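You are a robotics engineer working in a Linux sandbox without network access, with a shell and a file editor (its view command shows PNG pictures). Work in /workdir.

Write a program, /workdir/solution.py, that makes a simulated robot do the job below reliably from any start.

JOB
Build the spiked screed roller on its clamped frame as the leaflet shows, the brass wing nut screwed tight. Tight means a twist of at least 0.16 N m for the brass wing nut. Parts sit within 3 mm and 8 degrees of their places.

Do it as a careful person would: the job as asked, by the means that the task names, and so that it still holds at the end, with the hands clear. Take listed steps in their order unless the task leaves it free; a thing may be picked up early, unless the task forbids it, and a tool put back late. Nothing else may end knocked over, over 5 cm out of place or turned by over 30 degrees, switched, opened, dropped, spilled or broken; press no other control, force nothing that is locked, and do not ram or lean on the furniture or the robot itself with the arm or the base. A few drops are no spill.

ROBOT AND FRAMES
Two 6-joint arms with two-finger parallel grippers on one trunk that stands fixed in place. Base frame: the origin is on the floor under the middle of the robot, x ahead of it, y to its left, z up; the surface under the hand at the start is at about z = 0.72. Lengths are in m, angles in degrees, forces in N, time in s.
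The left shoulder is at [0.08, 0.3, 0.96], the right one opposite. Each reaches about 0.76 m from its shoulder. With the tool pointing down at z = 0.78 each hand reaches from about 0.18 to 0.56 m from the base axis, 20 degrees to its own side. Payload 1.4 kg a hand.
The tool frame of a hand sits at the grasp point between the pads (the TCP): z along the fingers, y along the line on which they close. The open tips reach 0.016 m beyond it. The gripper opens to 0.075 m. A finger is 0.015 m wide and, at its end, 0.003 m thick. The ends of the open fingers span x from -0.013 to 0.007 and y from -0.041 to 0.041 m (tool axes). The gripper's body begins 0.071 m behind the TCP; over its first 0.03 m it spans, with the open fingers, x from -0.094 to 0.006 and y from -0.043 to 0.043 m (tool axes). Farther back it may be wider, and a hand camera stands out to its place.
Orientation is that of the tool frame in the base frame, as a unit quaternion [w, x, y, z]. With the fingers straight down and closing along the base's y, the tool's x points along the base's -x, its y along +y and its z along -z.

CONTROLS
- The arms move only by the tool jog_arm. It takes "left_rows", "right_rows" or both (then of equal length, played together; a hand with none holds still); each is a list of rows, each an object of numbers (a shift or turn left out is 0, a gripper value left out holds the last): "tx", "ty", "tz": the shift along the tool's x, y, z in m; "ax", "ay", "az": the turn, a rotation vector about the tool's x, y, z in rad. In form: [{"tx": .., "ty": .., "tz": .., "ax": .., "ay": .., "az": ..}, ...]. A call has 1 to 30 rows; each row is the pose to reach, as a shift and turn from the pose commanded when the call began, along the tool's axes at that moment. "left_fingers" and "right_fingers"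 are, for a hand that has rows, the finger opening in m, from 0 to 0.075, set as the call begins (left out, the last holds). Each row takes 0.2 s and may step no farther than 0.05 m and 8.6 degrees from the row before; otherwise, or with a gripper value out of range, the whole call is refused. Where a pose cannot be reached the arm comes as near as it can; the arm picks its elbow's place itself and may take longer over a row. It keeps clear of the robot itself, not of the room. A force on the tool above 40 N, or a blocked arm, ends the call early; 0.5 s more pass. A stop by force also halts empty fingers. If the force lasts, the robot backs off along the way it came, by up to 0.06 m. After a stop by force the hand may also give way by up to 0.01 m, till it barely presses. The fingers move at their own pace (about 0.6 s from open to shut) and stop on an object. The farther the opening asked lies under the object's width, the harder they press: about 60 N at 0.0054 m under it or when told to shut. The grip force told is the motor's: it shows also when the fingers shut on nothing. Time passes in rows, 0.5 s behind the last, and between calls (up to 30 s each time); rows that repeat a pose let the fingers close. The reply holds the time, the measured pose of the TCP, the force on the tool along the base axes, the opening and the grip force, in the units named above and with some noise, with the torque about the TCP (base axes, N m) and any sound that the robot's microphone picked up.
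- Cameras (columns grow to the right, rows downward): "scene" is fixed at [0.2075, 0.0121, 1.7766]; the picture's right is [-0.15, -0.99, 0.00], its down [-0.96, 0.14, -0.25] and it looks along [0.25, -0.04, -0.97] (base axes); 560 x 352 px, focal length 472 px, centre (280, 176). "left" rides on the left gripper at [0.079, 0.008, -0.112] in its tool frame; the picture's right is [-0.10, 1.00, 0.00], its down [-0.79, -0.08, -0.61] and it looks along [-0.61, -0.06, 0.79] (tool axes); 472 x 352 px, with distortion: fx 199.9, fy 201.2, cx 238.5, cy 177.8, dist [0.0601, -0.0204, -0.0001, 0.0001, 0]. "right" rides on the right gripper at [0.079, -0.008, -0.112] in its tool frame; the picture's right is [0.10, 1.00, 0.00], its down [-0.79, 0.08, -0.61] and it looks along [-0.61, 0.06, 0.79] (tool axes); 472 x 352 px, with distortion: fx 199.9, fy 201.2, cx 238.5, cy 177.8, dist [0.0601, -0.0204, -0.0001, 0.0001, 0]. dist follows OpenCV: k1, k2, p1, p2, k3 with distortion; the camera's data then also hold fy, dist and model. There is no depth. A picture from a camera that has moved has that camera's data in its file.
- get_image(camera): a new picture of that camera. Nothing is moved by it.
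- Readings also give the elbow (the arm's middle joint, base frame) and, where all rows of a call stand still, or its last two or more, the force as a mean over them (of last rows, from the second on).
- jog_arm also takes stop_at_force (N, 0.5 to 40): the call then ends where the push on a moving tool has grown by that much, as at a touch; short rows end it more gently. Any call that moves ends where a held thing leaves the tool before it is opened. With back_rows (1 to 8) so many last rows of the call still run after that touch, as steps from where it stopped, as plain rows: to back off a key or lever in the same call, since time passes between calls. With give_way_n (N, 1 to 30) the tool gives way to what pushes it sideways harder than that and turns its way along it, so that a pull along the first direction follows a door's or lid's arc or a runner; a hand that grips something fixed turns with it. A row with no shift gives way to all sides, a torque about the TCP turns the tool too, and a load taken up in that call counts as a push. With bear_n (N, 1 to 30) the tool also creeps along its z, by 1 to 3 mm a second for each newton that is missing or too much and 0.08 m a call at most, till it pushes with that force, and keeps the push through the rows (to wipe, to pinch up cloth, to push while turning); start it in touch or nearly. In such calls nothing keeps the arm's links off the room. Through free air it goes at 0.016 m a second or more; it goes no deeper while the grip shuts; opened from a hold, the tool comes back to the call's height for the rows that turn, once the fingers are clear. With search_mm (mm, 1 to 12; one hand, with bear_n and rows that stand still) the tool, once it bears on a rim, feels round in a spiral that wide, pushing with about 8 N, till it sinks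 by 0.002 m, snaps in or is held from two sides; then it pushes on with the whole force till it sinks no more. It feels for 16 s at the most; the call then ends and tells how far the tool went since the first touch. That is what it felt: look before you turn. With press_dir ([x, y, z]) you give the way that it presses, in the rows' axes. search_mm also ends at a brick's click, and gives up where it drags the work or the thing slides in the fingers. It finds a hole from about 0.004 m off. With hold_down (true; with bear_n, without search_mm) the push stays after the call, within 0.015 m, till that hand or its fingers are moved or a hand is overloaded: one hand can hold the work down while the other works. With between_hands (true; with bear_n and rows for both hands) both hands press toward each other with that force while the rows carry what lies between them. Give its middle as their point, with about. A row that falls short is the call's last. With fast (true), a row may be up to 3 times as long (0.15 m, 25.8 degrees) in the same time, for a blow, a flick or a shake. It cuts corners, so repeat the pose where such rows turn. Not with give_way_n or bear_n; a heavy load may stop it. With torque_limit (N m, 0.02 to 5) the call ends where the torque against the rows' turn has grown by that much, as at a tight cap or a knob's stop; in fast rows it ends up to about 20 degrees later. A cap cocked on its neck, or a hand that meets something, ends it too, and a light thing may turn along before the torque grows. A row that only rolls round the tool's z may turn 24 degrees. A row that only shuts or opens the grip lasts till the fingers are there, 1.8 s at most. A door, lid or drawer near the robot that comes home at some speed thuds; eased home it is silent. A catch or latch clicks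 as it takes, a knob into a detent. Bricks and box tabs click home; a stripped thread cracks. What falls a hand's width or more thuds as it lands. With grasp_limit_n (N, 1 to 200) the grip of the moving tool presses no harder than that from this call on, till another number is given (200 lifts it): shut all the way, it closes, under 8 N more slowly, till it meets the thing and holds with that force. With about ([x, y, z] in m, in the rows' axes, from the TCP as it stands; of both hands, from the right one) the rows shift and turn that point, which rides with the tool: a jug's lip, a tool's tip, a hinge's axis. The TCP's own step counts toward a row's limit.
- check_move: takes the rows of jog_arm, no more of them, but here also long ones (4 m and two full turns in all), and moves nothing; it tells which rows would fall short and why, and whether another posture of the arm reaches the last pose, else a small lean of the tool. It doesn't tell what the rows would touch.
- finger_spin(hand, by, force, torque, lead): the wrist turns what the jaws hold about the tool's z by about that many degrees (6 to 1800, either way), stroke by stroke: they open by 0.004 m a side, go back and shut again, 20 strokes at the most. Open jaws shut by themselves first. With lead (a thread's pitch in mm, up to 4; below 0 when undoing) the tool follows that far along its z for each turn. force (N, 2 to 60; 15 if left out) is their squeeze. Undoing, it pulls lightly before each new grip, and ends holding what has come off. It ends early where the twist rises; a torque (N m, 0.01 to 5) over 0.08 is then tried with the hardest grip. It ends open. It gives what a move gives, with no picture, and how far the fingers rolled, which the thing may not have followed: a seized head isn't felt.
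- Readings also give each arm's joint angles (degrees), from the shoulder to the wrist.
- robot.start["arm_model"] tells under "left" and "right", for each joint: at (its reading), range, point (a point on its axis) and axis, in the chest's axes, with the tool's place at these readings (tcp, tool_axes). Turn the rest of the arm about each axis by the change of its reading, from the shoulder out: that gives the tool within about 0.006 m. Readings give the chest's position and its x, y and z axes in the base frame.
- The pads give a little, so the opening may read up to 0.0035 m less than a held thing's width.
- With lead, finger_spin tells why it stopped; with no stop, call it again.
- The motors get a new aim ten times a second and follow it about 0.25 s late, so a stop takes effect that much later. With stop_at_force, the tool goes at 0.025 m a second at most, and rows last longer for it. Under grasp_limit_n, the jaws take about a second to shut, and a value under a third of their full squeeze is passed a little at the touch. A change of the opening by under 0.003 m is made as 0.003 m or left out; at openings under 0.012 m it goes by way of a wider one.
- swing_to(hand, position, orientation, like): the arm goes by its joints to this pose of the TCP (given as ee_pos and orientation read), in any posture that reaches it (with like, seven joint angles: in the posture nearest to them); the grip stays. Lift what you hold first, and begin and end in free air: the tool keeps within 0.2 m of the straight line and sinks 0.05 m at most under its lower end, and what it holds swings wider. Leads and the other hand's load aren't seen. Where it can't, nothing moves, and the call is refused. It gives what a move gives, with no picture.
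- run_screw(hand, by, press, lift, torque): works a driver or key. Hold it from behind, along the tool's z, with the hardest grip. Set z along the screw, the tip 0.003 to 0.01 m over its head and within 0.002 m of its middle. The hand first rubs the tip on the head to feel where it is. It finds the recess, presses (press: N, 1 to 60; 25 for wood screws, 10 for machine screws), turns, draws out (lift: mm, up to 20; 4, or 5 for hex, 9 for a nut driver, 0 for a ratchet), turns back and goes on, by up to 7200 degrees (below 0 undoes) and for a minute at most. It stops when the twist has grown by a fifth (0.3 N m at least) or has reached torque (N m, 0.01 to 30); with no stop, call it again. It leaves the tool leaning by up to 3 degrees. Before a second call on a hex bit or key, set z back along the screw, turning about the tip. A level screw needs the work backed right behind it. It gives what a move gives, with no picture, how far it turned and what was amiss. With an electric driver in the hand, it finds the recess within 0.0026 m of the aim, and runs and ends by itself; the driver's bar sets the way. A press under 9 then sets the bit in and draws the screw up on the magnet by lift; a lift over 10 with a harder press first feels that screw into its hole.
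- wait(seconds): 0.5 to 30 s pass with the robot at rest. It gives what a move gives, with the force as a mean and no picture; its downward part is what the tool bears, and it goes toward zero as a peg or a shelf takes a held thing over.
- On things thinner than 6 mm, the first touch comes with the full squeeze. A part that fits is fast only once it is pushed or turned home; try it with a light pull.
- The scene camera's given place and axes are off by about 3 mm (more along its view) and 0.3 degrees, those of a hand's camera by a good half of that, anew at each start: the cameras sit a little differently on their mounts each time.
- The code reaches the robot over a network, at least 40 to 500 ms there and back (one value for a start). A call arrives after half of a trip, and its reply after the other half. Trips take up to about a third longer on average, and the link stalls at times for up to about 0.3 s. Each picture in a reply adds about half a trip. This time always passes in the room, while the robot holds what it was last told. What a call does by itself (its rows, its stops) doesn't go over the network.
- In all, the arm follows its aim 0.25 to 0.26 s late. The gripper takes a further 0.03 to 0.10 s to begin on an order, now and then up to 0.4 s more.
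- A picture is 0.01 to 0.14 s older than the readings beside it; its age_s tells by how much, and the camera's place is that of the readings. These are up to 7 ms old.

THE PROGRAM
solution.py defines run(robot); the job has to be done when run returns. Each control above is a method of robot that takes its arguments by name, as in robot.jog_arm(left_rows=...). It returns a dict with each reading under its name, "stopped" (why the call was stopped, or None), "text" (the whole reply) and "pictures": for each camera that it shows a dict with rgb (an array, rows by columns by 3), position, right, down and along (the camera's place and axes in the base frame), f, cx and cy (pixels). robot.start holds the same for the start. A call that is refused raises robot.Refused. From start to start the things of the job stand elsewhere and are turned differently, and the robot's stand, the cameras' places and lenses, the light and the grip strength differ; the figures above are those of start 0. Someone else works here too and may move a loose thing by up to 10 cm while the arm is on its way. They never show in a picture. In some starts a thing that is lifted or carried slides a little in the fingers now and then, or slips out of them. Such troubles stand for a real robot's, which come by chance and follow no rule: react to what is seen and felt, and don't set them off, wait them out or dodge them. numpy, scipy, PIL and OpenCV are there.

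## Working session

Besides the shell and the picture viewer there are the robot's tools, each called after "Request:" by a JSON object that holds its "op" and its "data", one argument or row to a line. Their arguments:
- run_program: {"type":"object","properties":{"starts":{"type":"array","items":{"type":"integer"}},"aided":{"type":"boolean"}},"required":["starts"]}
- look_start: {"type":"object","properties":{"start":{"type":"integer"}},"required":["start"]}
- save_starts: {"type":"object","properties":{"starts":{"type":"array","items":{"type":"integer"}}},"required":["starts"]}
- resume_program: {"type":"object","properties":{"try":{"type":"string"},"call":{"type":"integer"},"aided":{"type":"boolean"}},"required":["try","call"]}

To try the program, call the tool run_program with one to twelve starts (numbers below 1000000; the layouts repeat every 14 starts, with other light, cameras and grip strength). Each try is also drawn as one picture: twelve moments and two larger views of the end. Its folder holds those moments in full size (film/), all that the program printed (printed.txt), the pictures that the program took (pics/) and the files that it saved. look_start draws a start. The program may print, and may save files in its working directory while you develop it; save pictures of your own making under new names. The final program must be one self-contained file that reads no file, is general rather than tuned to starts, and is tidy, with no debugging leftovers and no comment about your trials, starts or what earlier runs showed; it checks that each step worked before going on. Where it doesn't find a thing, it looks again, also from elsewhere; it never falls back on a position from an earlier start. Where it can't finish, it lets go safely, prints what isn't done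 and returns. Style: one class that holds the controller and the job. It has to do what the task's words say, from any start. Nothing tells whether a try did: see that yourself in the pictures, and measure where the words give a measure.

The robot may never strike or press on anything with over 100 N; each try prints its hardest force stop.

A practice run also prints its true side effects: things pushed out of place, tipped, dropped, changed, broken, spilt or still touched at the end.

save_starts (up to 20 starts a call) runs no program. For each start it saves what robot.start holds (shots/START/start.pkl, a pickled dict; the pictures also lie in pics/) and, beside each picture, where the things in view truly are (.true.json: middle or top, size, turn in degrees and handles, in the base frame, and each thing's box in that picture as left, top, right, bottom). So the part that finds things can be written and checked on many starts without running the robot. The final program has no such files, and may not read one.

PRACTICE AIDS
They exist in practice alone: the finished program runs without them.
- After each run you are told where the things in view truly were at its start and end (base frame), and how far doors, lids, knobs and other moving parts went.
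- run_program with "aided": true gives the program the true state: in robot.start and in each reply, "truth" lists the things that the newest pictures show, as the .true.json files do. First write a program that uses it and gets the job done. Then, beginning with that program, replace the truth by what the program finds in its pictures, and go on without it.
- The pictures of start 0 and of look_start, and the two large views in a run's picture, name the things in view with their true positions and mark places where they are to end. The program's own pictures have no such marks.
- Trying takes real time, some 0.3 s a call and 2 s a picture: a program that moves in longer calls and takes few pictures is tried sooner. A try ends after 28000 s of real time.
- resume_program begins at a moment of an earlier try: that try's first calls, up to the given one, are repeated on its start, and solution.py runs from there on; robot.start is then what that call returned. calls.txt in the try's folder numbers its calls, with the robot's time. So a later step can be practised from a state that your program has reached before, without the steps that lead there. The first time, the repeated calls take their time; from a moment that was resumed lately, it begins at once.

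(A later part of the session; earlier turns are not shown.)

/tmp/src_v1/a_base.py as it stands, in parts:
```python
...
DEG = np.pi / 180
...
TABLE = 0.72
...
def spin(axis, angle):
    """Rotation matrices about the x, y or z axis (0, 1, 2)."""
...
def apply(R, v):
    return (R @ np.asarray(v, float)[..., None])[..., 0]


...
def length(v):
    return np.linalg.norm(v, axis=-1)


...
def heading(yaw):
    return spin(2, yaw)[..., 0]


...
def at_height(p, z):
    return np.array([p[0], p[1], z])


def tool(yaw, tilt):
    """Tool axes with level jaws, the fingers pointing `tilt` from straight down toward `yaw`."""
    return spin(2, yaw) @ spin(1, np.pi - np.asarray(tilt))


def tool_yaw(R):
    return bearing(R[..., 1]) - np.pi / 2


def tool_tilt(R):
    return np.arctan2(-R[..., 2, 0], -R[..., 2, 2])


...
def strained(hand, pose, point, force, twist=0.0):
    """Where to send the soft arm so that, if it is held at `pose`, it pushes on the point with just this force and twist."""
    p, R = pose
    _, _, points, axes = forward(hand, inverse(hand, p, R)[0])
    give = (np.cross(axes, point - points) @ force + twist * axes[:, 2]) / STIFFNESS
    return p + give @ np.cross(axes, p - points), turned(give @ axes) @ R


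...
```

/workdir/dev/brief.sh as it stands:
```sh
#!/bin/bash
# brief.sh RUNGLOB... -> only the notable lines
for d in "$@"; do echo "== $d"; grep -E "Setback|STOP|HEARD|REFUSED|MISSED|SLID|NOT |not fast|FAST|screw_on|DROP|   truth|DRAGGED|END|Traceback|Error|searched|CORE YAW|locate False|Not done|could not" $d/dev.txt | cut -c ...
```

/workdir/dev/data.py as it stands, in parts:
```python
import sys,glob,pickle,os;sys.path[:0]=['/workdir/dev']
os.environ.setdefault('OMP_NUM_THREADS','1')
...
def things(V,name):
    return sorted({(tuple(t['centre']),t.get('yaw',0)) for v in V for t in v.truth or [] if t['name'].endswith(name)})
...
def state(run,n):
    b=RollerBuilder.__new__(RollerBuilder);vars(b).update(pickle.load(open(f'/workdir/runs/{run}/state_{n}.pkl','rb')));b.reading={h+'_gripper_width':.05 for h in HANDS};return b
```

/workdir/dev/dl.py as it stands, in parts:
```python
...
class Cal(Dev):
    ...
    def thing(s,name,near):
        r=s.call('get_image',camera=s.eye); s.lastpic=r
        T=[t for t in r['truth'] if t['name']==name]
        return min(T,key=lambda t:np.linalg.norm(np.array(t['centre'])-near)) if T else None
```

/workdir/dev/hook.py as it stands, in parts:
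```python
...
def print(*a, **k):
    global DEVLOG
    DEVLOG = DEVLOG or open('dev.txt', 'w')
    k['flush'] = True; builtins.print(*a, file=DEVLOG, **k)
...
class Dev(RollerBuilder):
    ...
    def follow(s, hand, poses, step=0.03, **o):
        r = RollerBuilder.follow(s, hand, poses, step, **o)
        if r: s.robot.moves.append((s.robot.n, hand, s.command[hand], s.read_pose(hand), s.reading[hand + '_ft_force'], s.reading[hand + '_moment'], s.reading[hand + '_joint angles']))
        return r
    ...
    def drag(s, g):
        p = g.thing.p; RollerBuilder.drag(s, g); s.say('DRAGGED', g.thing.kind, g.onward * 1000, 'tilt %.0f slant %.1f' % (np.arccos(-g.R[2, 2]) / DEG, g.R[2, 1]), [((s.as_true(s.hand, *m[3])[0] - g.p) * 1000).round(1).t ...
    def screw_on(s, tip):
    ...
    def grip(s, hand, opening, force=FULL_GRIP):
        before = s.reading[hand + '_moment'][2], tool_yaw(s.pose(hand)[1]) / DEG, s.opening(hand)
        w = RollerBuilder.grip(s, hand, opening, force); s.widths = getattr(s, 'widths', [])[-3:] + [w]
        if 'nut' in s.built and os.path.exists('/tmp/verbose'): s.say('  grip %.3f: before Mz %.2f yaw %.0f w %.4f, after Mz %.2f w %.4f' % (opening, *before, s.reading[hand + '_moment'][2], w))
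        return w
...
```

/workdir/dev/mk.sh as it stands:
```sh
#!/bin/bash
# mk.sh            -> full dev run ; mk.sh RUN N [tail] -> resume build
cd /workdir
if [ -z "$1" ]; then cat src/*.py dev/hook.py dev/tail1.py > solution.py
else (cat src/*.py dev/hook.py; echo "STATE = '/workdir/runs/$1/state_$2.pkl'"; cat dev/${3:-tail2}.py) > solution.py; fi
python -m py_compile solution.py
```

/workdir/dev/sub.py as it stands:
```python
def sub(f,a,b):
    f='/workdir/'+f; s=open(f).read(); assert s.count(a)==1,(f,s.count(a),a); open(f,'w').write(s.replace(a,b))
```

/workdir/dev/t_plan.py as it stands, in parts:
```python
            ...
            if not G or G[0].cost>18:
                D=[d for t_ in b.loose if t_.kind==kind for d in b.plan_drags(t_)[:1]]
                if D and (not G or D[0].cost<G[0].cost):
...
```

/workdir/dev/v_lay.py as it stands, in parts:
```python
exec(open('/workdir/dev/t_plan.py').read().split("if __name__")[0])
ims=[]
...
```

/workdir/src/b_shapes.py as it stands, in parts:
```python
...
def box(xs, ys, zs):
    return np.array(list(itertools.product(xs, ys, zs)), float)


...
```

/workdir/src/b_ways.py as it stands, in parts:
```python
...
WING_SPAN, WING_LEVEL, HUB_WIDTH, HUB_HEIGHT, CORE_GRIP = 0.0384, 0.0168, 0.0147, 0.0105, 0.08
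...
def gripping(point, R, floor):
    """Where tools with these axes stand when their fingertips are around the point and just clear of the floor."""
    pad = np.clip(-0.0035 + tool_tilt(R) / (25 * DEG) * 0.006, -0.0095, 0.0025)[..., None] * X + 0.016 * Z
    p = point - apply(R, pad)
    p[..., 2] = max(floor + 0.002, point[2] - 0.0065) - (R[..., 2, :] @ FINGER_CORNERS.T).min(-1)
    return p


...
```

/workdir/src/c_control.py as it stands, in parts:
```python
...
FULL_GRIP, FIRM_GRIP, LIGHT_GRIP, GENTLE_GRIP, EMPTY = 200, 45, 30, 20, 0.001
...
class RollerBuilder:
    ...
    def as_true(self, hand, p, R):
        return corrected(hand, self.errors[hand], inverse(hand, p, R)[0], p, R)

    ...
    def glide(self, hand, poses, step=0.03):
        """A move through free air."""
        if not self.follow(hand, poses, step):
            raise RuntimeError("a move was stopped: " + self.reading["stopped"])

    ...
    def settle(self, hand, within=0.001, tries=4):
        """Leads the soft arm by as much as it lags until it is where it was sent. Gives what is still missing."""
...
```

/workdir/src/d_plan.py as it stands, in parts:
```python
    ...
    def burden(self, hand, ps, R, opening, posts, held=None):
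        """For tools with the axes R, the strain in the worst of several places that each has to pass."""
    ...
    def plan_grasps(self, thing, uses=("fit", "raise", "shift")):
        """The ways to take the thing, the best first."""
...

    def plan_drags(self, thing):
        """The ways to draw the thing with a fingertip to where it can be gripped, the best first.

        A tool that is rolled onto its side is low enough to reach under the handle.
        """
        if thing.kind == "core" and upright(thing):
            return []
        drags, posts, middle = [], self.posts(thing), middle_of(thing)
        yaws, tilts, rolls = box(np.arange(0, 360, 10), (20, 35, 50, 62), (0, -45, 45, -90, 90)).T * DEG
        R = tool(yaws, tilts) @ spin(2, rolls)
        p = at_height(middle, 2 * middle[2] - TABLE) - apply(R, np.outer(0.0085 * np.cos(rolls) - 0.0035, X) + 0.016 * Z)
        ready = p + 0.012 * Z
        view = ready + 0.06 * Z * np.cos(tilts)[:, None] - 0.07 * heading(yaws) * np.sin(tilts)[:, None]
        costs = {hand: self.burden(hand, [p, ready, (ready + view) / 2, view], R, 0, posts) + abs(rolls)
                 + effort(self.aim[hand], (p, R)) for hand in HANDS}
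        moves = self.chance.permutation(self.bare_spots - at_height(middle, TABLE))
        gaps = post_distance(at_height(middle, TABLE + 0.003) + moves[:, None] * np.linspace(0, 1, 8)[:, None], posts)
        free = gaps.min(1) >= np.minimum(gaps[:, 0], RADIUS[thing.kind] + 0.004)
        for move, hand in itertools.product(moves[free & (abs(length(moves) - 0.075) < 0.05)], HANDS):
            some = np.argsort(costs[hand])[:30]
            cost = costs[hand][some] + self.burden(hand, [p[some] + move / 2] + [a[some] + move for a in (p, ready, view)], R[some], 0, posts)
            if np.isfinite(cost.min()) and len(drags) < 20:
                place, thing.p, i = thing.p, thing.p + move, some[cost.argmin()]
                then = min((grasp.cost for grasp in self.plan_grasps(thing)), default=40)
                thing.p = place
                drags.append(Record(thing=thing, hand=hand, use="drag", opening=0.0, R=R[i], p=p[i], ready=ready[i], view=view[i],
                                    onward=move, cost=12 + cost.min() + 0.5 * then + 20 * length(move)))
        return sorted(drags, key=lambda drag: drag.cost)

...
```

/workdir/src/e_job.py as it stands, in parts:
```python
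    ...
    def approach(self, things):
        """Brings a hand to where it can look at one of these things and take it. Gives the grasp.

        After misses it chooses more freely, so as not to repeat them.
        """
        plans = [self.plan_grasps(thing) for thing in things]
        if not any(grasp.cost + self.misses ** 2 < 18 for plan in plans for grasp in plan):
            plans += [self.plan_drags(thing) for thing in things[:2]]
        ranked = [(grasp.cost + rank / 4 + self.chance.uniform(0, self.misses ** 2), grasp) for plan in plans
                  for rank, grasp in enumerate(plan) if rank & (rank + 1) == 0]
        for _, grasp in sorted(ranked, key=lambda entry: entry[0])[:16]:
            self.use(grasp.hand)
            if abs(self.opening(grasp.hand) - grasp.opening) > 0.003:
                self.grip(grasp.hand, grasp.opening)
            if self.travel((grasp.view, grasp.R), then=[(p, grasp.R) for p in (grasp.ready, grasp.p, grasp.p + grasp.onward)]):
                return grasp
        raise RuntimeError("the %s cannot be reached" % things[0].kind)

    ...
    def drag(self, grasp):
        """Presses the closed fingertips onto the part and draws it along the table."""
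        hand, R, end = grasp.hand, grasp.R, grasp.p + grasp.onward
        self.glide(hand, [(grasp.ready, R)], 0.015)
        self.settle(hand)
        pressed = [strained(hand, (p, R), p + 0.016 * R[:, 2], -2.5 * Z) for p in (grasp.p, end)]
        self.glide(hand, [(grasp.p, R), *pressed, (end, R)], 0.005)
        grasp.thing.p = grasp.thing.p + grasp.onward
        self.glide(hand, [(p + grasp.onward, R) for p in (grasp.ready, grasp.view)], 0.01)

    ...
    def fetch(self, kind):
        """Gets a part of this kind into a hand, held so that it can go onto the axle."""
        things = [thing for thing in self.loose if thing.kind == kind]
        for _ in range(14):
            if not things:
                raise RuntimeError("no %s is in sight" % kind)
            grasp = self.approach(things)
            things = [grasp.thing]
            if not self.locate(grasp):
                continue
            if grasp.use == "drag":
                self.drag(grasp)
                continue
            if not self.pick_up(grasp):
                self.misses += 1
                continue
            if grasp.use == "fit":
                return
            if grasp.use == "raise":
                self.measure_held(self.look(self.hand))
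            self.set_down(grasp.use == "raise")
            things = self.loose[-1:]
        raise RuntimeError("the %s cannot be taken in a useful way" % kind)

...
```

View /workdir/v/a.png

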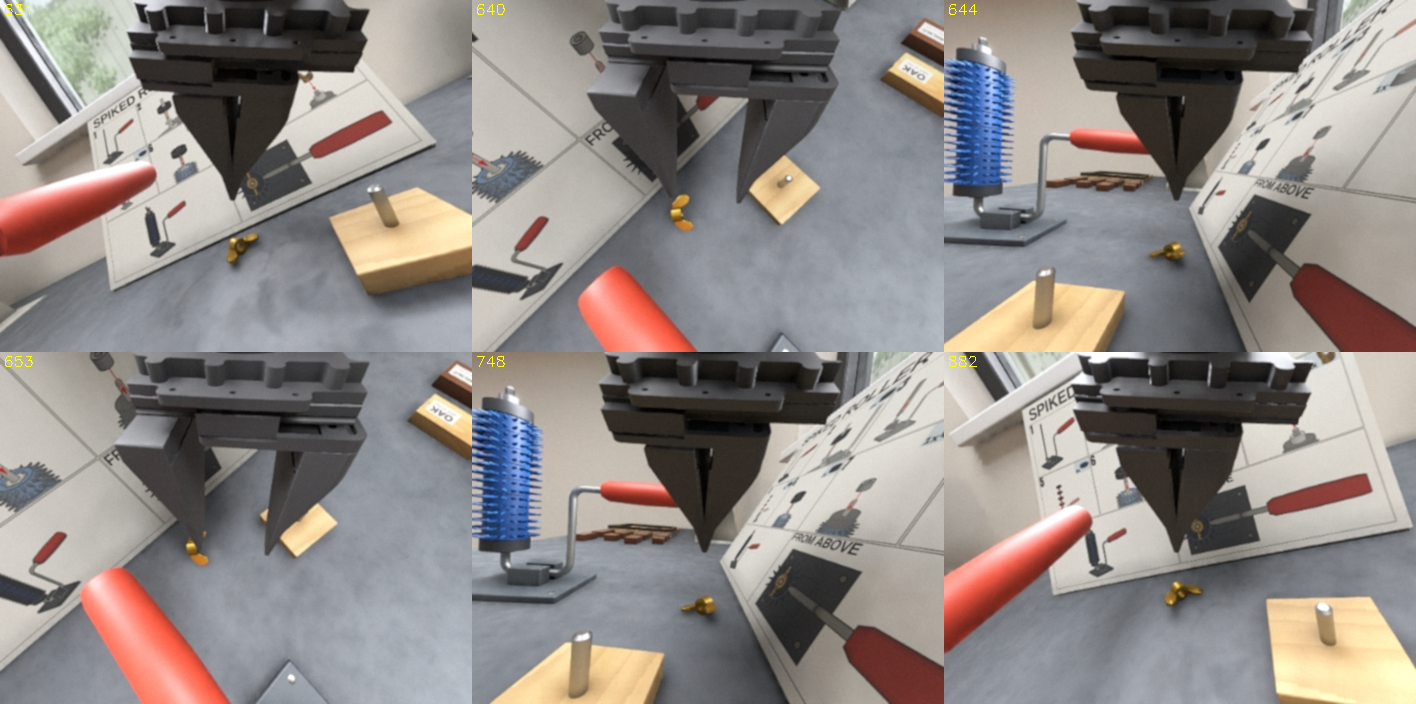

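```bash
cd /workdir && cat > /tmp/e.py <<'EOF'
import sys; sys.path.insert(0,'/workdir/dev')
from sub import sub
sub('src/d_plan.py', '''        """The ways to draw the thing with a fingertip to where it can be gripped, the best first.

        A tool that is rolled onto its side is low enough to reach under the handle.
        """''', '''        """The ways to draw the thing along the table to where it can be gripped, the best first.

        The nut is pinched anyhow for that; other parts go under the closed fingertips, and then a tool
        that is rolled onto its side is low enough to reach under the handle.
        """''')
sub('src/d_plan.py', '''        yaws, tilts, rolls = box(np.arange(0, 360, 10), (20, 35, 50, 62), (0, -45, 45, -90, 90)).T * DEG
        R = tool(yaws, tilts) @ spin(2, rolls)
        p = at_height(middle, 2 * middle[2] - TABLE) - apply(R, np.outer(0.0085 * np.cos(rolls) - 0.0035, X) + 0.016 * Z)
        ready = p + 0.012 * Z
        view = ready + 0.06 * Z * np.cos(tilts)[:, None] - 0.07 * heading(yaws) * np.sin(tilts)[:, None]
        costs = {hand: self.burden(hand, [p, ready, (ready + view) / 2, view], R, 0, posts) + abs(rolls)
''', '''        opening = (WING_SPAN + 0.008) * (thing.kind == "nut")
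        yaws, tilts, rolls = box(np.arange(0, 360, 10), (20, 35, 50, 62), (0,) if opening else (0, -45, 45, -90, 90)).T * DEG
        R = tool(yaws, tilts) @ spin(2, rolls)
        on_top = at_height(middle, 2 * middle[2] - TABLE) - apply(R, np.outer(0.0085 * np.cos(rolls) - 0.0035, X) + 0.016 * Z)
        p, ready = gripping(middle, R, TABLE) if opening else on_top, on_top + 0.012 * Z
        view = ready + 0.06 * Z * np.cos(tilts)[:, None] - 0.07 * heading(yaws) * np.sin(tilts)[:, None]
        costs = {hand: self.burden(hand, [p, ready, (ready + view) / 2, view], R, opening, posts) + abs(rolls)
''')
sub('src/d_plan.py', '''            cost = costs[hand][some] + self.burden(hand, [p[some] + move / 2] + [a[some] + move for a in (p, ready, view)], R[some], 0, posts)
''', '''            passed = [p[some] + move / 2] + [a[some] + move for a in (p, ready, view)]
            cost = costs[hand][some] + self.burden(hand, passed, R[some], opening, posts)
''')
sub('src/d_plan.py', 'use="drag", opening=0.0,', 'use="drag", opening=opening,')
sub('src/e_job.py', '''        """Presses the closed fingertips onto the part and draws it along the table."""
        hand, R, end = grasp.hand, grasp.R, grasp.p + grasp.onward
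        self.glide(hand, [(grasp.ready, R)], 0.015)
        self.settle(hand)
        pressed = [strained(hand, (p, R), p + 0.016 * R[:, 2], -2.5 * Z) for p in (grasp.p, end)]
        self.glide(hand, [(grasp.p, R), *pressed, (end, R)], 0.005)
''', '''        """Pinches the part, or presses the closed fingertips onto it, and draws it along the table."""
        hand, R, end = grasp.hand, grasp.R, grasp.p + grasp.onward
        self.glide(hand, [(grasp.ready, R)], 0.015)
        self.settle(hand)
        pressed = [strained(hand, (p, R), p + 0.016 * R[:, 2], -(1 if grasp.opening else 2.5) * Z) for p in (grasp.p, end)]
        self.glide(hand, [(grasp.p, R), pressed[0]], 0.005)
        self.grip(hand, 0, GENTLE_GRIP)
        self.follow(hand, [pressed[1], (end, R)], 0.005)
        self.grip(hand, grasp.opening)
''')
sub('src/e_job.py', '''                self.drag(grasp)
                continue
''', '''                self.drag(grasp)
                self.misses += 0.5
                continue
''')
sub('dev/hook.py', '''[((s.as_true(s.hand, *m[3])[0] - g.p) * 1000).round(1).tolist() for m in s.robot.moves[-3:-1]])''', '''[((s.as_true(s.hand, *m[3])[0] - g.p) * 1000).round(1).tolist() for m in s.robot.moves[-3:-1]], s.widths[-2:])''')
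EOF
python /tmp/e.py; cat > /tmp/t.py <<'EOF'
exec(open('/workdir/dev/data.py').read())
import time
for run,n in (('055_start40',627),('047_start8',513)):
    try: b=state(run,n)
    except Exception as e: print(e); continue
    th=[t for t in b.loose if t.kind=='nut'][0];t=time.time()
    print([(g.use,round(g.cost)) for g in b.plan_grasps(th)[:3]])
    for d in b.plan_drags(th)[:6]: print(d.hand,'cost %.1f yaw %.0f tilt %.0f'%(d.cost,tool_yaw(d.R)/DEG,tool_tilt(d.R)/DEG),d.onward*1000)
    print(time.time()-t)
EOF
python /tmp/t.py; cat dev/tail2.py
```

```text
[]
right cost 24.1 yaw 40 tilt 50 [-38.48  12.26   0.  ]
right cost 25.0 yaw 40 tilt 50 [-53.65  27.12   0.  ]
right cost 25.1 yaw 40 tilt 50 [-51.52  -1.06   0.  ]
right cost 25.3 yaw 40 tilt 50 [-97.03  43.51   0.  ]
right cost 25.3 yaw 40 tilt 50 [-81.86  28.65   0.  ]
right cost 25.3 yaw 40 tilt 50 [-66.69  13.8    0.  ]
1.296968698501587
[]
0.14009428024291992
def run(robot):
    b = Dev(Spy(robot)); b.restore(STATE)
    try: b.build()
    except Exception: print(traceback.format_exc())
    b.dump(); print('END built', len(b.built), 'tight', b.tight, 'cpu %.0f' % time.process_time())
```

```bash
cd /workdir && cat > /tmp/e.py <<'EOF'
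import sys; sys.path.insert(0,'/workdir/dev')
from sub import sub
sub('src/d_plan.py', '''    def plan_drags(self, thing):''', '''    def plan_drags(self, thing, opening):''')
sub('src/d_plan.py', '''        The nut is pinched anyhow for that; other parts go under the closed fingertips, and then a tool
        that is rolled onto its side is low enough to reach under the handle.
''', '''        With an opening it is pinched anyhow. Without, it goes under the closed fingertips, and a tool
        that is rolled onto its side is then low enough to reach under the handle.
''')
sub('src/d_plan.py', '''        opening = (WING_SPAN + 0.008) * (thing.kind == "nut")
''', '''        body = thing.p + thing.R[:, 2] * HUB_HEIGHT / 2 if thing.kind == "nut" else middle
''')
sub('src/d_plan.py', '''at_height(middle, 2 * middle[2] - TABLE) - apply''', '''at_height(body, 2 * body[2] - TABLE) - apply''')
sub('src/d_plan.py', '''cost=12 + cost.min() + 0.5 * then + 20 * length(move)))''', '''cost=(8 if opening else 12) + cost.min() + 0.5 * then + 20 * length(move)))''')
sub('src/e_job.py', '''            plans += [self.plan_drags(thing) for thing in things[:2]]
''', '''            openings = (0.0, WING_SPAN + 0.008) if things[0].kind == "nut" else (0.0,)
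            plans += [self.plan_drags(thing, opening) for thing in things[:2] for opening in openings]
''')
sub('dev/t_plan.py', "for d in b.plan_drags(t_)[:1]]", "for o in ((0,.0464) if kind=='nut' else (0,)) for d in b.plan_drags(t_,o)[:1]];D.sort(key=lambda d:d.cost)")
EOF
python /tmp/e.py; sed -i 's/for d in b.plan_drags(th)\[:6\]/for d in b.plan_drags(th,0)[:2]+b.plan_drags(th,.0464)[:3]/; s/    th=\[t for/    b.bare_spots=spots_among(b.frame,[Record(p=p) for p in b.bare_spots]);th=[t for/' /tmp/t.py; python /tmp/t.py; dev/mk.sh 055_start40 627
```

```text
[]
right cost 22.0 yaw -33 tilt 40 [-40.61  40.44   0.  ]
right cost 22.4 yaw -33 tilt 40 [-25.44  25.58   0.  ]
right cost 20.1 yaw 40 tilt 50 [-38.48  12.26   0.  ]
right cost 21.0 yaw 40 tilt 50 [-53.65  27.12   0.  ]
right cost 21.1 yaw 40 tilt 50 [-51.52  -1.06   0.  ]
3.1924097537994385
[]
right cost 21.9 yaw -7 tilt 40 [-45.91  40.68   0.  ]
right cost 22.0 yaw -7 tilt 40 [-27.7   21.55   0.  ]
3.474777936935425
```

Request:
{"op": "resume_program", "data": {
  "try": "055_start40",
  "call": 627,
  "aided": true
}}

```text
start 40: the program ran to its end; ended at 1170 s after 169 calls; force stops 0; side effects: none; picture: runs/056_start40/film.png
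truly, at the start (base frame, m): six-sided core middle [0.409, -0.333, 0.798], turned -142.0 degrees; spike ring middle [0.276, -0.126, 0.728], turned -67.0 degrees; spike ring middle [0.501, 0.037, 0.728], turned -25.0 degrees; spike ring middle [0.532, 0.138, 0.728], turned -85.0 degrees; spike ring middle [0.46, 0.207, 0.728], turned 7.0 degrees; spike ring middle [0.689, -0.011, 0.728], turned 147.0 degrees; spike ring middle [0.626, -0.156, 0.728], turned -40.0 degrees; spike ring middle [0.408, -0.021, 0.728], turned 17.0 degrees; end disc middle [0.356, -0.26, 0.726], turned -155.0 degrees; end disc middle [0.227, -0.209, 0.726], turned 45.0 degrees; steel collar middle [0.172, -0.146, 0.725], turned -42.0 degrees; brass wing nut middle [0.522, -0.294, 0.728], turned -92.0 degrees; peg block middle [0.409, -0.333, 0.74], turned -142.0 degrees; short walnut block middle [0.578, 0.235, 0.73], turned -136.0 degrees; roller leaflet middle [0.62, -0.393, 0.853], turned -135.0 degrees; oak sample middle [0.207, -0.455, 0.728], turned -48.0 degrees
truly, at the end (base frame, m): spike ring middle [0.394, -0.112, 0.782], turned -120.0 degrees; spike ring middle [0.394, -0.112, 0.814], turned 0.0 degrees; spike ring middle [0.394, -0.112, 0.798], turned -60.0 degrees; spike ring middle [0.394, -0.112, 0.845], turned -60.0 degrees; spike ring middle [0.394, -0.112, 0.829], turned 0.0 degrees; spike ring middle [0.394, -0.112, 0.893], turned 119.0 degrees; spike ring middle [0.394, -0.112, 0.861], turned 0.0 degrees; spike ring middle [0.394, -0.112, 0.877], turned -60.0 degrees; end disc middle [0.395, -0.112, 0.768], turned -86.0 degrees; end disc middle [0.394, -0.112, 0.908], turned -25.0 degrees; steel collar middle [0.394, -0.112, 0.919], turned -41.0 degrees;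 brass wing nut middle [0.395, -0.112, 0.936], turned -130.0 degrees; walnut sample middle [0.161, -0.515, 0.728], turned -47.0 degrees; oak sample middle [0.207, -0.455, 0.728], turned -48.0 degrees; blue mailer left lid wing middle [0.076, -0.572, 0.721], turned to 0.0 degrees (shut 90.0, open 0.0); mailer leaflet middle [0.182, -0.818, 0.853], turned -135.0 degrees
truly, parts that move: blue mailer left lid wing turns from 90 (shut) to 0 (open) degrees: 0 at the start, 0 to 0 on the way, 0 at the end; blue mailer left inner wall turns from 90 (shut) to 0 (open) degrees: -0 at the start, -0 to -0 on the way, -0 at the end
```

```bash
cd /workdir; cut -c1-200 runs/056_start40/dev.txt | grep -v rake
```

```text
[630 828s] approach nut right drag yaw 40 tilt 50 cost 20.1 [ 534.7 -294.   728. ]
[631 828s] locate True score 0.56/0.56 moved [3.  1.9 0. ] vs truth [ 5.1  0.9 -0. ] tilt 90/90 dyaw -1
[641 846s] DRAGGED nut [-38.5  12.3   0. ] tilt 50 slant 0.0 [[-2.2, -1.5, -1.4], [-38.8, 9.6, -0.4]] [0.0114, 0.0464]
[643 851s] approach nut right shift yaw -101 tilt -10 cost 14.9 [ 497.3 -278.4  728. ]
[644 851s] locate False score 0.56/0.56 moved [-6.3 -3.2  0. ] vs truth [ 1.5  1.3 -0. ] tilt 90/90 dyaw 0
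[646 853s] approach nut right shift yaw -103 tilt -20 cost 14.1 [ 495.4 -271.6  728. ]
[647 853s] locate True score 0.55/0.55 moved [-0.   0.1  0. ] vs truth [ 1.4  1.5 -0. ] tilt 90/90 dyaw -0
[654 861s] picked close look 0.57 [-1.4 -0.4  0. ] widths [0.0091] lead [-1.6  0.7 -1.7]
[660 872s] set down nut [ 303.  -246.9  728. ] lying
[663 876s] approach nut right raise yaw -97 tilt -10 cost 0.6 [ 303.  -246.9  728. ]
[664 876s] locate True score 0.51/0.52 moved [1.6 3.  0. ] vs truth [ 2.8  1.4 -0.1] tilt 90/90 dyaw 1
[673 887s] picked close look 0.54 [-1.1 -0.9  0. ] widths [0.0376] lead [-0.5 -1.4 -0.9]
[674 887s] held ['0.51'] change [0.  0.7 0.2] [0.9 0.  0. ] vs truth [2.1 1.  0.9] tilt 90/90 dyaw -1
  STOP 678 jog_arm stopped in row 4 (right hand): the held thing left the tool; the commanded pose is now the measured one
[680 901s] set down nut [ 350.3 -201.4  720. ] upright
[682 905s] approach nut right fit yaw 56 tilt 40 cost 1.9 [ 350.3 -201.4  720. ]
[683 905s] locate False score 0.17/0.58 moved [ 0.5 12.8  0. ] vs truth [0.9 0.7 0.5] tilt 0/0 dyaw 0
[685 910s] approach nut right fit yaw -35 tilt 45 cost 2.9 [ 339.9 -193.8  720. ]
[686 910s] locate True score 0.62/0.62 moved [-0.4 -0.9  0. ] vs truth [-1.1 -0.   0.5] tilt 0/0 dyaw 2
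[696 920s] picked close look 0.44 [ 0.  -0.   1.9] widths [0.0023] lead [0.7 0.1 0.4]
[699 925s] held [] change [0. 0. 0.] [0. 0. 0.] vs truth [-0.2  0.8 -0.9] tilt 0/0 dyaw -0
[732 969s] SEATED nut [('0.50', array([ 0.1, -0.1,  1.7]))] [(0.919, 'llar'), (0.943, ' nut')]
[732 969s] checkpoint 13 cpu 18
[737 973s] sight_nut [-0.1  0.2  0.5] 4.435710444141591 vs key 4 (np.float64(0.49), 0) (np.float64(0.42), -80)
  STOP 785 jog_arm stopped in row 15 (right hand): the torque grew by the amount asked; the commanded pose is now the measured one
[787 1161s] FAST idle 0.00 before 0.29 now 0.89 turned 0.4 w 0.0141 foot 0.9261
[792 1164s] SEATED nut [('0.47', array([ 0.2, -0.4,  0.6]))] [(0.919, 'llar'), (0.936, ' nut')]
The roller is built and its nut is tight.
END built 13 tight True cpu 20
```

```bash
cd /workdir && dev/mk.sh && cat dev/tail1.py && cp -r src /tmp/src_056
```

```text
def run(robot):
    b = Dev(Spy(robot))
    try: b.build()
    except Exception: print(traceback.format_exc())
    b.dump(); print('END built', len(b.built), 'tight', b.tight, 'cpu %.0f' % time.process_time())
```

Request:
{"op": "run_program", "data": {
  "starts": [99,100,101,102,105,106],
  "aided": true
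}}

```text
start 99: the program ran to its end; ended at 1034 s after 580 calls; force stops 0; side effects: none; picture: runs/057_start99/film.png
truly, at the start (base frame, m): six-sided core middle [0.526, -0.189, 0.798], turned -88.0 degrees; spike ring middle [0.405, 0.155, 0.728], turned -117.0 degrees; spike ring middle [0.293, 0.177, 0.728], turned 63.0 degrees; spike ring middle [0.56, -0.032, 0.728], turned -152.0 degrees; spike ring middle [0.368, -0.032, 0.728], turned 18.0 degrees; spike ring middle [0.478, 0.058, 0.728], turned -106.0 degrees; spike ring middle [0.286, 0.062, 0.728], turned 154.0 degrees; spike ring middle [0.498, -0.273, 0.728], turned 73.0 degrees; spike ring middle [0.542, 0.157, 0.728], turned -94.0 degrees; end disc middle [0.338, -0.38, 0.726], turned 70.0 degrees; end disc middle [0.42, -0.287, 0.726], turned -127.0 degrees; steel collar middle [0.318, -0.147, 0.725], turned 157.0 degrees; brass wing nut middle [0.261, -0.163, 0.728], turned 22.0 degrees; square walnut block middle [0.363, 0.292, 0.73], turned -91.0 degrees; short walnut block middle [0.433, 0.275, 0.73], turned -89.0 degrees; long walnut block middle [0.363, 0.395, 0.73], turned -89.0 degrees
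truly, at the end (base frame, m): six-sided core middle [0.408, -0.1, 0.838], turned -61.0 degrees; spike ring middle [0.408, -0.1, 0.814], turned -120.0 degrees; spike ring middle [0.408, -0.1, 0.861], turned 0.0 degrees; spike ring middle [0.408, -0.099, 0.893], turned -121.0 degrees; spike ring middle [0.408, -0.1, 0.877], turned 120.0 degrees; spike ring middle [0.408, -0.1, 0.829], turned -60.0 degrees; spike ring middle [0.408, -0.1, 0.798], turned 120.0 degrees; spike ring middle [0.408, -0.1, 0.782], turned 60.0 degrees; spike ring middle [0.408, -0.1, 0.845], turned -120.0 degrees; end disc middle [0.408, -0.1, 0.768], turned 159.0 degrees; end disc middle [0.408, -0.099, 0.908], turned -39.0 degrees; steel collar middle [0.407, -0.1, 0.919], turned 144.0 degrees; brass wing nut middle [0.408, -0.1, 0.936], turned -130.0 degrees; blue mailer left front ear middle [0.265, -0.643, 0.721], turned to -0.0 degrees (shut 90.0, open 0.0); long walnut block middle [0.293, 0.395, 0.73], turned -90.0 degrees; blue mailer left inner wall middle [0.346, -0.564, 0.721], turned to -0.0 degrees (shut 90.0, open 0.0)
truly, parts that move: blue mailer left inner wall turns from 90 (shut) to 0 (open) degrees: -0 at the start, -0 to -0 on the way, -0 at the end; blue mailer left front ear turns from 90 (shut) to 0 (open) degrees: -0 at the start, -0 to -0 on the way, -0 at the end; blue mailer left wall top turns from 90 (shut) to 0 (open) degrees: -0 at the start, -0 to -0 on the way, -0 at the end

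start 100: the program ran to its end; ended at 1056 s after 703 calls; force stops 0; side effects: none; picture: runs/057_start100/film.png
truly, at the start (base frame, m): six-sided core middle [0.591, 0.018, 0.798], turned -83.0 degrees; spike ring middle [0.398, 0.105, 0.728], turned 107.0 degrees; spike ring middle [0.326, 0.29, 0.728], turned -100.0 degrees; spike ring middle [0.442, -0.09, 0.728], turned 170.0 degrees; spike ring middle [0.434, 0.29, 0.728], turned 30.0 degrees; spike ring middle [0.402, -0.006, 0.728], turned -103.0 degrees; spike ring middle [0.573, 0.288, 0.728], turned 105.0 degrees; spike ring middle [0.34, 0.196, 0.728], turned -11.0 degrees; spike ring middle [0.552, 0.172, 0.728], turned -6.0 degrees; end disc middle [0.318, -0.013, 0.726], turned -99.0 degrees; end disc middle [0.53, -0.191, 0.726], turned -137.0 degrees; steel collar middle [0.521, -0.059, 0.725], turned -53.0 degrees; brass wing nut middle [0.356, -0.148, 0.728], turned -90.0 degrees; blue mailer left inner wall middle [0.396, -0.414, 0.721], turned to -0.0 degrees (shut 90.0, open 0.0); short walnut block middle [0.343, 0.425, 0.73], turned -91.0 degrees; square walnut block middle [0.413, 0.442, 0.73], turned -91.0 degrees
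truly, at the end (base frame, m): six-sided core middle [0.458, 0.05, 0.838], turned -110.0 degrees; spike ring middle [0.458, 0.05, 0.861], turned 129.0 degrees; spike ring middle [0.458, 0.05, 0.829], turned -112.0 degrees; spike ring middle [0.458, 0.05, 0.782], turned -172.0 degrees; spike ring middle [0.458, 0.05, 0.845], turned -51.0 degrees; spike ring middle [0.458, 0.05, 0.798], turned -112.0 degrees; spike ring middle [0.458, 0.05, 0.893], turned 130.0 degrees; spike ring middle [0.458, 0.05, 0.814], turned -52.0 degrees; spike ring middle [0.458, 0.05, 0.877], turned 10.0 degrees; end disc middle [0.458, 0.05, 0.768], turned -110.0 degrees; end disc middle [0.458, 0.05, 0.908], turned -38.0 degrees; steel collar middle [0.458, 0.051, 0.919], turned -54.0 degrees; brass wing nut middle [0.458, 0.05, 0.936], turned -119.0 degrees; long walnut block middle [0.343, 0.545, 0.73], turned -90.0 degrees; blue mailer left front ear middle [0.315, -0.493, 0.721], turned to -0.0 degrees (shut 90.0, open 0.0); blue mailer front wall middle [0.314, -0.6, 0.721], turned to 0.0 degrees (shut 90.0, open 0.0)
truly, parts that move: blue mailer left inner wall turns from 90 (shut) to 0 (open) degrees: -0 at the start, -0 to -0 on the way, -0 at the end; blue mailer left wall top turns from 90 (shut) to 0 (open) degrees: -0 at the start, -0 to -0 on the way, -0 at the end; blue mailer left front ear turns from 90 (shut) to 0 (open) degrees: -0 at the start, -0 to -0 on the way, -0 at the end; blue mailer front wall turns from 90 (shut) to 0 (open) degrees: 0 at the start, 0 to 0 on the way, 0 at the end; blue mailer left outer wall turns from 90 (shut) to 0 (open) degrees: -0 at the start, -0 to -0 on the way, -0 at the end

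start 101: the program ran to its end; ended at 1174 s after 681 calls; force stops 0; side effects: none; picture: runs/057_start101/film.png
truly, at the start (base frame, m): six-sided core middle [0.457, -0.191, 0.798], turned -79.0 degrees; spike ring middle [0.353, -0.025, 0.728], turned 80.0 degrees; spike ring middle [0.284, 0.075, 0.728], turned -8.0 degrees; spike ring middle [0.265, -0.279, 0.728], turned -53.0 degrees; spike ring middle [0.284, 0.163, 0.728], turned 71.0 degrees; spike ring middle [0.587, -0.148, 0.728], turned 120.0 degrees; spike ring middle [0.383, 0.116, 0.728], turned -62.0 degrees; spike ring middle [0.46, -0.02, 0.728], turned -45.0 degrees; spike ring middle [0.593, 0.069, 0.728], turned -57.0 degrees; end disc middle [0.25, -0.016, 0.726], turned 174.0 degrees; end disc middle [0.569, -0.236, 0.726], turned 0.0 degrees; steel collar middle [0.26, -0.2, 0.725], turned 140.0 degrees; brass wing nut middle [0.32, -0.18, 0.728], turned -111.0 degrees; square walnut block middle [0.363, 0.292, 0.73], turned -91.0 degrees; short walnut block middle [0.433, 0.275, 0.73], turned -89.0 degrees; long walnut block middle [0.363, 0.395, 0.73], turned -89.0 degrees
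truly, at the end (base frame, m): spike ring middle [0.408, -0.1, 0.861], turned 61.0 degrees; spike ring middle [0.408, -0.1, 0.782], turned -59.0 degrees; spike ring middle [0.408, -0.1, 0.845], turned -119.0 degrees; spike ring middle [0.408, -0.1, 0.829], turned 1.0 degrees; spike ring middle [0.408, -0.099, 0.893], turned 61.0 degrees; spike ring middle [0.408, -0.1, 0.798], turned -59.0 degrees; spike ring middle [0.408, -0.1, 0.877], turned 0.0 degrees; spike ring middle [0.408, -0.1, 0.814], turned -59.0 degrees; end disc middle [0.408, -0.1, 0.908], turned 113.0 degrees; end disc middle [0.408, -0.1, 0.768], turned 0.0 degrees; steel collar middle [0.407, -0.1, 0.919], turned 95.0 degrees; brass wing nut middle [0.408, -0.1, 0.936], turned -33.0 degrees; blue mailer left front ear middle [0.265, -0.643, 0.721], turned to -0.0 degrees (shut 90.0, open 0.0); long walnut block middle [0.293, 0.395, 0.73], turned -90.0 degrees; blue mailer left inner wall middle [0.346, -0.564, 0.721], turned to -0.0 degrees (shut 90.0, open 0.0); blue mailer left wall top middle [0.346, -0.597, 0.721], turned to -0.0 degrees (shut 90.0, open 0.0)
truly, parts that move: blue mailer left inner wall turns from 90 (shut) to 0 (open) degrees: -0 at the start, -0 to -0 on the way, -0 at the end; blue mailer left front ear turns from 90 (shut) to 0 (open) degrees: -0 at the start, -0 to -0 on the way, -0 at the end; blue mailer left wall top turns from 90 (shut) to 0 (open) degrees: -0 at the start, -0 to -0 on the way, -0 at the end

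start 102: the program ran to its end; ended at 8920 s after 5725 calls; force stops 35, the hardest at 50 N; side effects: hb walnut2 was pushed out of place; picture: runs/057_start102/film.png
truly, at the start (base frame, m): six-sided core middle [0.585, 0.01, 0.798], turned -70.0 degrees; spike ring middle [0.406, -0.075, 0.728], turned -130.0 degrees; spike ring middle [0.319, 0.319, 0.728], turned 162.0 degrees; spike ring middle [0.412, 0.384, 0.728], turned 77.0 degrees; spike ring middle [0.383, 0.145, 0.728], turned -25.0 degrees; spike ring middle [0.543, 0.266, 0.728], turned -99.0 degrees; spike ring middle [0.662, 0.286, 0.728], turned -123.0 degrees; spike ring middle [0.665, 0.14, 0.728], turned -107.0 degrees; spike ring middle [0.447, 0.264, 0.728], turned -75.0 degrees; end disc middle [0.399, 0.066, 0.726], turned 89.0 degrees; end disc middle [0.329, 0.052, 0.726], turned -108.0 degrees; steel collar middle [0.477, -0.055, 0.725], turned 78.0 degrees; brass wing nut middle [0.298, 0.144, 0.728], turned 163.0 degrees; blue mailer left inner wall middle [0.396, -0.364, 0.721], turned to -0.0 degrees (shut 90.0, open 0.0); blue mailer left wall top middle [0.396, -0.397, 0.721], turned to -0.0 degrees (shut 90.0, open 0.0); blue mailer left outer wall middle [0.396, -0.431, 0.721], turned to -0.0 degrees (shut 90.0, open 0.0)
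truly, at the end (base frame, m): spike ring middle [0.458, 0.1, 0.798], turned -37.0 degrees; spike ring middle [0.458, 0.1, 0.877], turned 80.0 degrees; spike ring middle [0.458, 0.1, 0.845], turned 22.0 degrees; spike ring middle [0.458, 0.1, 0.861], turned 20.0 degrees; spike ring middle [0.458, 0.1, 0.782], turned -97.0 degrees; spike ring middle [0.458, 0.1, 0.814], turned -158.0 degrees; spike ring middle [0.458, 0.1, 0.893], turned -39.0 degrees; spike ring middle [0.458, 0.1, 0.829], turned -98.0 degrees; end disc middle [0.458, 0.1, 0.908], turned 37.0 degrees; end disc middle [0.458, 0.1, 0.768], turned 173.0 degrees; steel collar middle [0.458, 0.099, 0.919], turned 82.0 degrees; brass wing nut middle [0.458, 0.1, 0.936], turned -7.0 degrees; short walnut block middle [0.319, 0.491, 0.73], turned -129.0 degrees; blue mailer front wall middle [0.314, -0.55, 0.721], turned to 0.0 degrees (shut 90.0, open 0.0); blue mailer left front ear middle [0.315, -0.443, 0.721], turned to -0.0 degrees (shut 90.0, open 0.0); blue mailer right front ear middle [0.315, -0.657, 0.721], turned to -0.0 degrees (shut 90.0, open 0.0)
truly, parts that move: blue mailer left inner wall turns from 90 (shut) to 0 (open) degrees: -0 at the start, -0 to -0 on the way, -0 at the end; blue mailer left wall top turns from 90 (shut) to 0 (open) degrees: -0 at the start, -0 to -0 on the way, -0 at the end; blue mailer left outer wall turns from 90 (shut) to 0 (open) degrees: -0 at the start, -0 to -0 on the way, -0 at the end; blue mailer front wall turns from 90 (shut) to 0 (open) degrees: 0 at the start, 0 to 0 on the way, 0 at the end; blue mailer left front ear turns from 90 (shut) to 0 (open) degrees: -0 at the start, -0 to -0 on the way, -0 at the end; blue mailer right front ear turns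 from 90 (shut) to 0 (open) degrees: -0 at the start, -0 to -0 on the way, -0 at the end; blue mailer right outer wall turns from 90 (shut) to 0 (open) degrees: -0 at the start, -0 to -0 on the way, -0 at the end; blue mailer left back ear turns from 90 (shut) to 0 (open) degrees: 0 at the start, 0 to 0 on the way, 0 at the end

start 105: the program ran to its end; ended at 1327 s after 847 calls; force stops 0; side effects: none; picture: runs/057_start105/film.png
truly, at the start (base frame, m): six-sided core middle [0.512, -0.16, 0.798], turned -119.0 degrees; spike ring middle [0.388, -0.295, 0.728], turned -140.0 degrees; spike ring middle [0.341, 0.219, 0.728], turned 44.0 degrees; spike ring middle [0.509, 0.056, 0.728], turned -85.0 degrees; spike ring middle [0.337, 0.075, 0.728], turned 55.0 degrees; spike ring middle [0.347, -0.027, 0.728], turned 168.0 degrees; spike ring middle [0.446, 0.169, 0.728], turned 67.0 degrees; spike ring middle [0.63, 0.005, 0.728], turned 56.0 degrees; spike ring middle [0.707, 0.219, 0.728], turned -29.0 degrees; end disc middle [0.391, -0.126, 0.726], turned 90.0 degrees; end disc middle [0.63, -0.082, 0.726], turned -161.0 degrees; steel collar middle [0.597, -0.145, 0.725], turned -80.0 degrees; brass wing nut middle [0.433, -0.204, 0.728], turned 157.0 degrees; square walnut block middle [0.413, 0.342, 0.73], turned -91.0 degrees; short walnut block middle [0.343, 0.325, 0.73], turned -91.0 degrees; short walnut block middle [0.483, 0.325, 0.73], turned -89.0 degrees
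truly, at the end (base frame, m): spike ring middle [0.458, -0.05, 0.845], turned -61.0 degrees; spike ring middle [0.458, -0.05, 0.829], turned -1.0 degrees; spike ring middle [0.458, -0.05, 0.861], turned -61.0 degrees; spike ring middle [0.458, -0.05, 0.798], turned 59.0 degrees; spike ring middle [0.458, -0.05, 0.782], turned 119.0 degrees; spike ring middle [0.458, -0.05, 0.814], turned 59.0 degrees; spike ring middle [0.458, -0.05, 0.893], turned 57.0 degrees; spike ring middle [0.458, -0.05, 0.877], turned -122.0 degrees; end disc middle [0.458, -0.05, 0.768], turned 170.0 degrees; end disc middle [0.458, -0.05, 0.908], turned -115.0 degrees; brass wing nut middle [0.458, -0.05, 0.936], turned 48.0 degrees; blue mailer left front ear middle [0.315, -0.593, 0.721], turned to -0.0 degrees (shut 90.0, open 0.0); long walnut block middle [0.343, 0.445, 0.73], turned -90.0 degrees; blue mailer left wall top middle [0.396, -0.547, 0.721], turned to -0.0 degrees (shut 90.0, open 0.0); blue mailer left inner wall middle [0.396, -0.514, 0.721], turned to -0.0 degrees (shut 90.0, open 0.0); blue mailer front wall middle [0.314, -0.7, 0.721], turned to 0.0 degrees (shut 90.0, open 0.0)
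truly, parts that move: blue mailer left inner wall turns from 90 (shut) to 0 (open) degrees: -0 at the start, -0 to -0 on the way, -0 at the end; blue mailer left wall top turns from 90 (shut) to 0 (open) degrees: -0 at the start, -0 to -0 on the way, -0 at the end; blue mailer left front ear turns from 90 (shut) to 0 (open) degrees: -0 at the start, -0 to -0 on the way, -0 at the end; blue mailer front wall turns from 90 (shut) to 0 (open) degrees: 0 at the start, 0 to 0 on the way, 0 at the end

start 106: the program ran to its end; ended at 719 s after 471 calls; force stops 0; side effects: none; picture: runs/057_start106/film.png
truly, at the start (base frame, m): six-sided core middle [0.599, -0.29, 0.798], turned -104.0 degrees; spike ring middle [0.329, -0.244, 0.728], turned 179.0 degrees; spike ring middle [0.251, -0.136, 0.728], turned -66.0 degrees; spike ring middle [0.501, -0.043, 0.728], turned 159.0 degrees; spike ring middle [0.292, -0.049, 0.728], turned 93.0 degrees; spike ring middle [0.445, -0.153, 0.728], turned -72.0 degrees; spike ring middle [0.404, -0.04, 0.728], turned 92.0 degrees; spike ring middle [0.409, -0.4, 0.728], turned 178.0 degrees; spike ring middle [0.58, -0.131, 0.728], turned -78.0 degrees; end disc middle [0.433, -0.522, 0.726], turned 82.0 degrees; end disc middle [0.312, -0.41, 0.726], turned 50.0 degrees; steel collar middle [0.512, -0.373, 0.725], turned -30.0 degrees; brass wing nut middle [0.57, -0.215, 0.728], turned 96.0 degrees; long walnut block middle [0.363, 0.245, 0.73], turned -89.0 degrees; long walnut block middle [0.433, 0.245, 0.73], turned -90.0 degrees; long walnut block middle [0.293, 0.245, 0.73], turned -90.0 degrees
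truly, at the end (base frame, m): six-sided core middle [0.408, -0.25, 0.838], turned -141.0 degrees; spike ring middle [0.408, -0.25, 0.893], turned -141.0 degrees; spike ring middle [0.408, -0.25, 0.861], turned -141.0 degrees; spike ring middle [0.408, -0.25, 0.798], turned 159.0 degrees; spike ring middle [0.408, -0.25, 0.829], turned 39.0 degrees; spike ring middle [0.408, -0.25, 0.845], turned -21.0 degrees; spike ring middle [0.408, -0.25, 0.814], turned 39.0 degrees; spike ring middle [0.408, -0.25, 0.782], turned 159.0 degrees; spike ring middle [0.408, -0.25, 0.877], turned -21.0 degrees; end disc middle [0.408, -0.249, 0.908], turned 151.0 degrees; end disc middle [0.408, -0.25, 0.768], turned 118.0 degrees; steel collar middle [0.408, -0.25, 0.919], turned -30.0 degrees; brass wing nut middle [0.574, -0.213, 0.727], turned 105.0 degrees; peg block middle [0.595, -0.29, 0.74], turned -104.0 degrees; short walnut block middle [0.433, 0.125, 0.73], turned -89.0 degrees; square walnut block middle [0.363, 0.142, 0.73], turned -91.0 degrees
truly, parts that move: blue mailer left inner wall turns from 90 (shut) to 0 (open) degrees: -0 at the start, -0 to -0 on the way, -0 at the end; blue mailer left wall top turns from 90 (shut) to 0 (open) degrees: -0 at the start, -0 to -0 on the way, -0 at the end; blue mailer left front ear turns from 90 (shut) to 0 (open) degrees: -0 at the start, -0 to -0 on the way, -0 at the end
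```

```bash
cd /workdir; ls runs | tail -20; W=220 dev/brief.sh runs/057_*106* | tail -60
```

```text
050_start8
051_start14
051_start23
051_start24
051_start25
051_start26
051_start27
052_start28
052_start29
053_start29
053_start40
054_start0
055_start40
056_start40
057_start100
057_start101
057_start102
057_start105
057_start106
057_start99
== runs/057_start106
[317 500s] locate False score 0.46/0.46 moved [-6.6 -6.1  0. ] vs truth [-8.9 -0.7  0. ] tilt 0/0 dyaw 1
[320 502s] locate False score 0.49/0.49 moved [6.2 7.8 0. ] vs truth [-2.7  7.1  0. ] tilt 0/0 dyaw 1
[431 660s] NOT SEATED collar [('0.27', array([-0.3,  1.6, -0.7]))] [(0.908, 'disc'), (0.919, 'llar')]
[434 662s] NOT SEATED collar [('0.23', array([-1.1,  1.2, -0.2]))] [(0.908, 'disc'), (0.919, 'llar')]
[449 691s] DRAGGED nut [-100.3   58.1    0. ] tilt 50 slant -0.5 [[0.1, -0.1, 1.1], [-101.7, 56.1, -6.8]] [0.0, 0.0]
Setback: the nut is not where it was
Setback: there is no clear way to park the right hand
Setback: there is no clear way to park the right hand
Setback: there is no clear way to park the right hand
Setback: there is no clear way to park the right hand
Setback: there is no clear way to park the right hand
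Setback: there is no clear way to park the right hand
Setback: there is no clear way to park the right hand
Setback: there is no clear way to park the right hand
The hand could not be cleared away: there is no clear way to park the right hand
Not done: fitting the nut, tightening the nut
END built 12 tight False cpu 118
```

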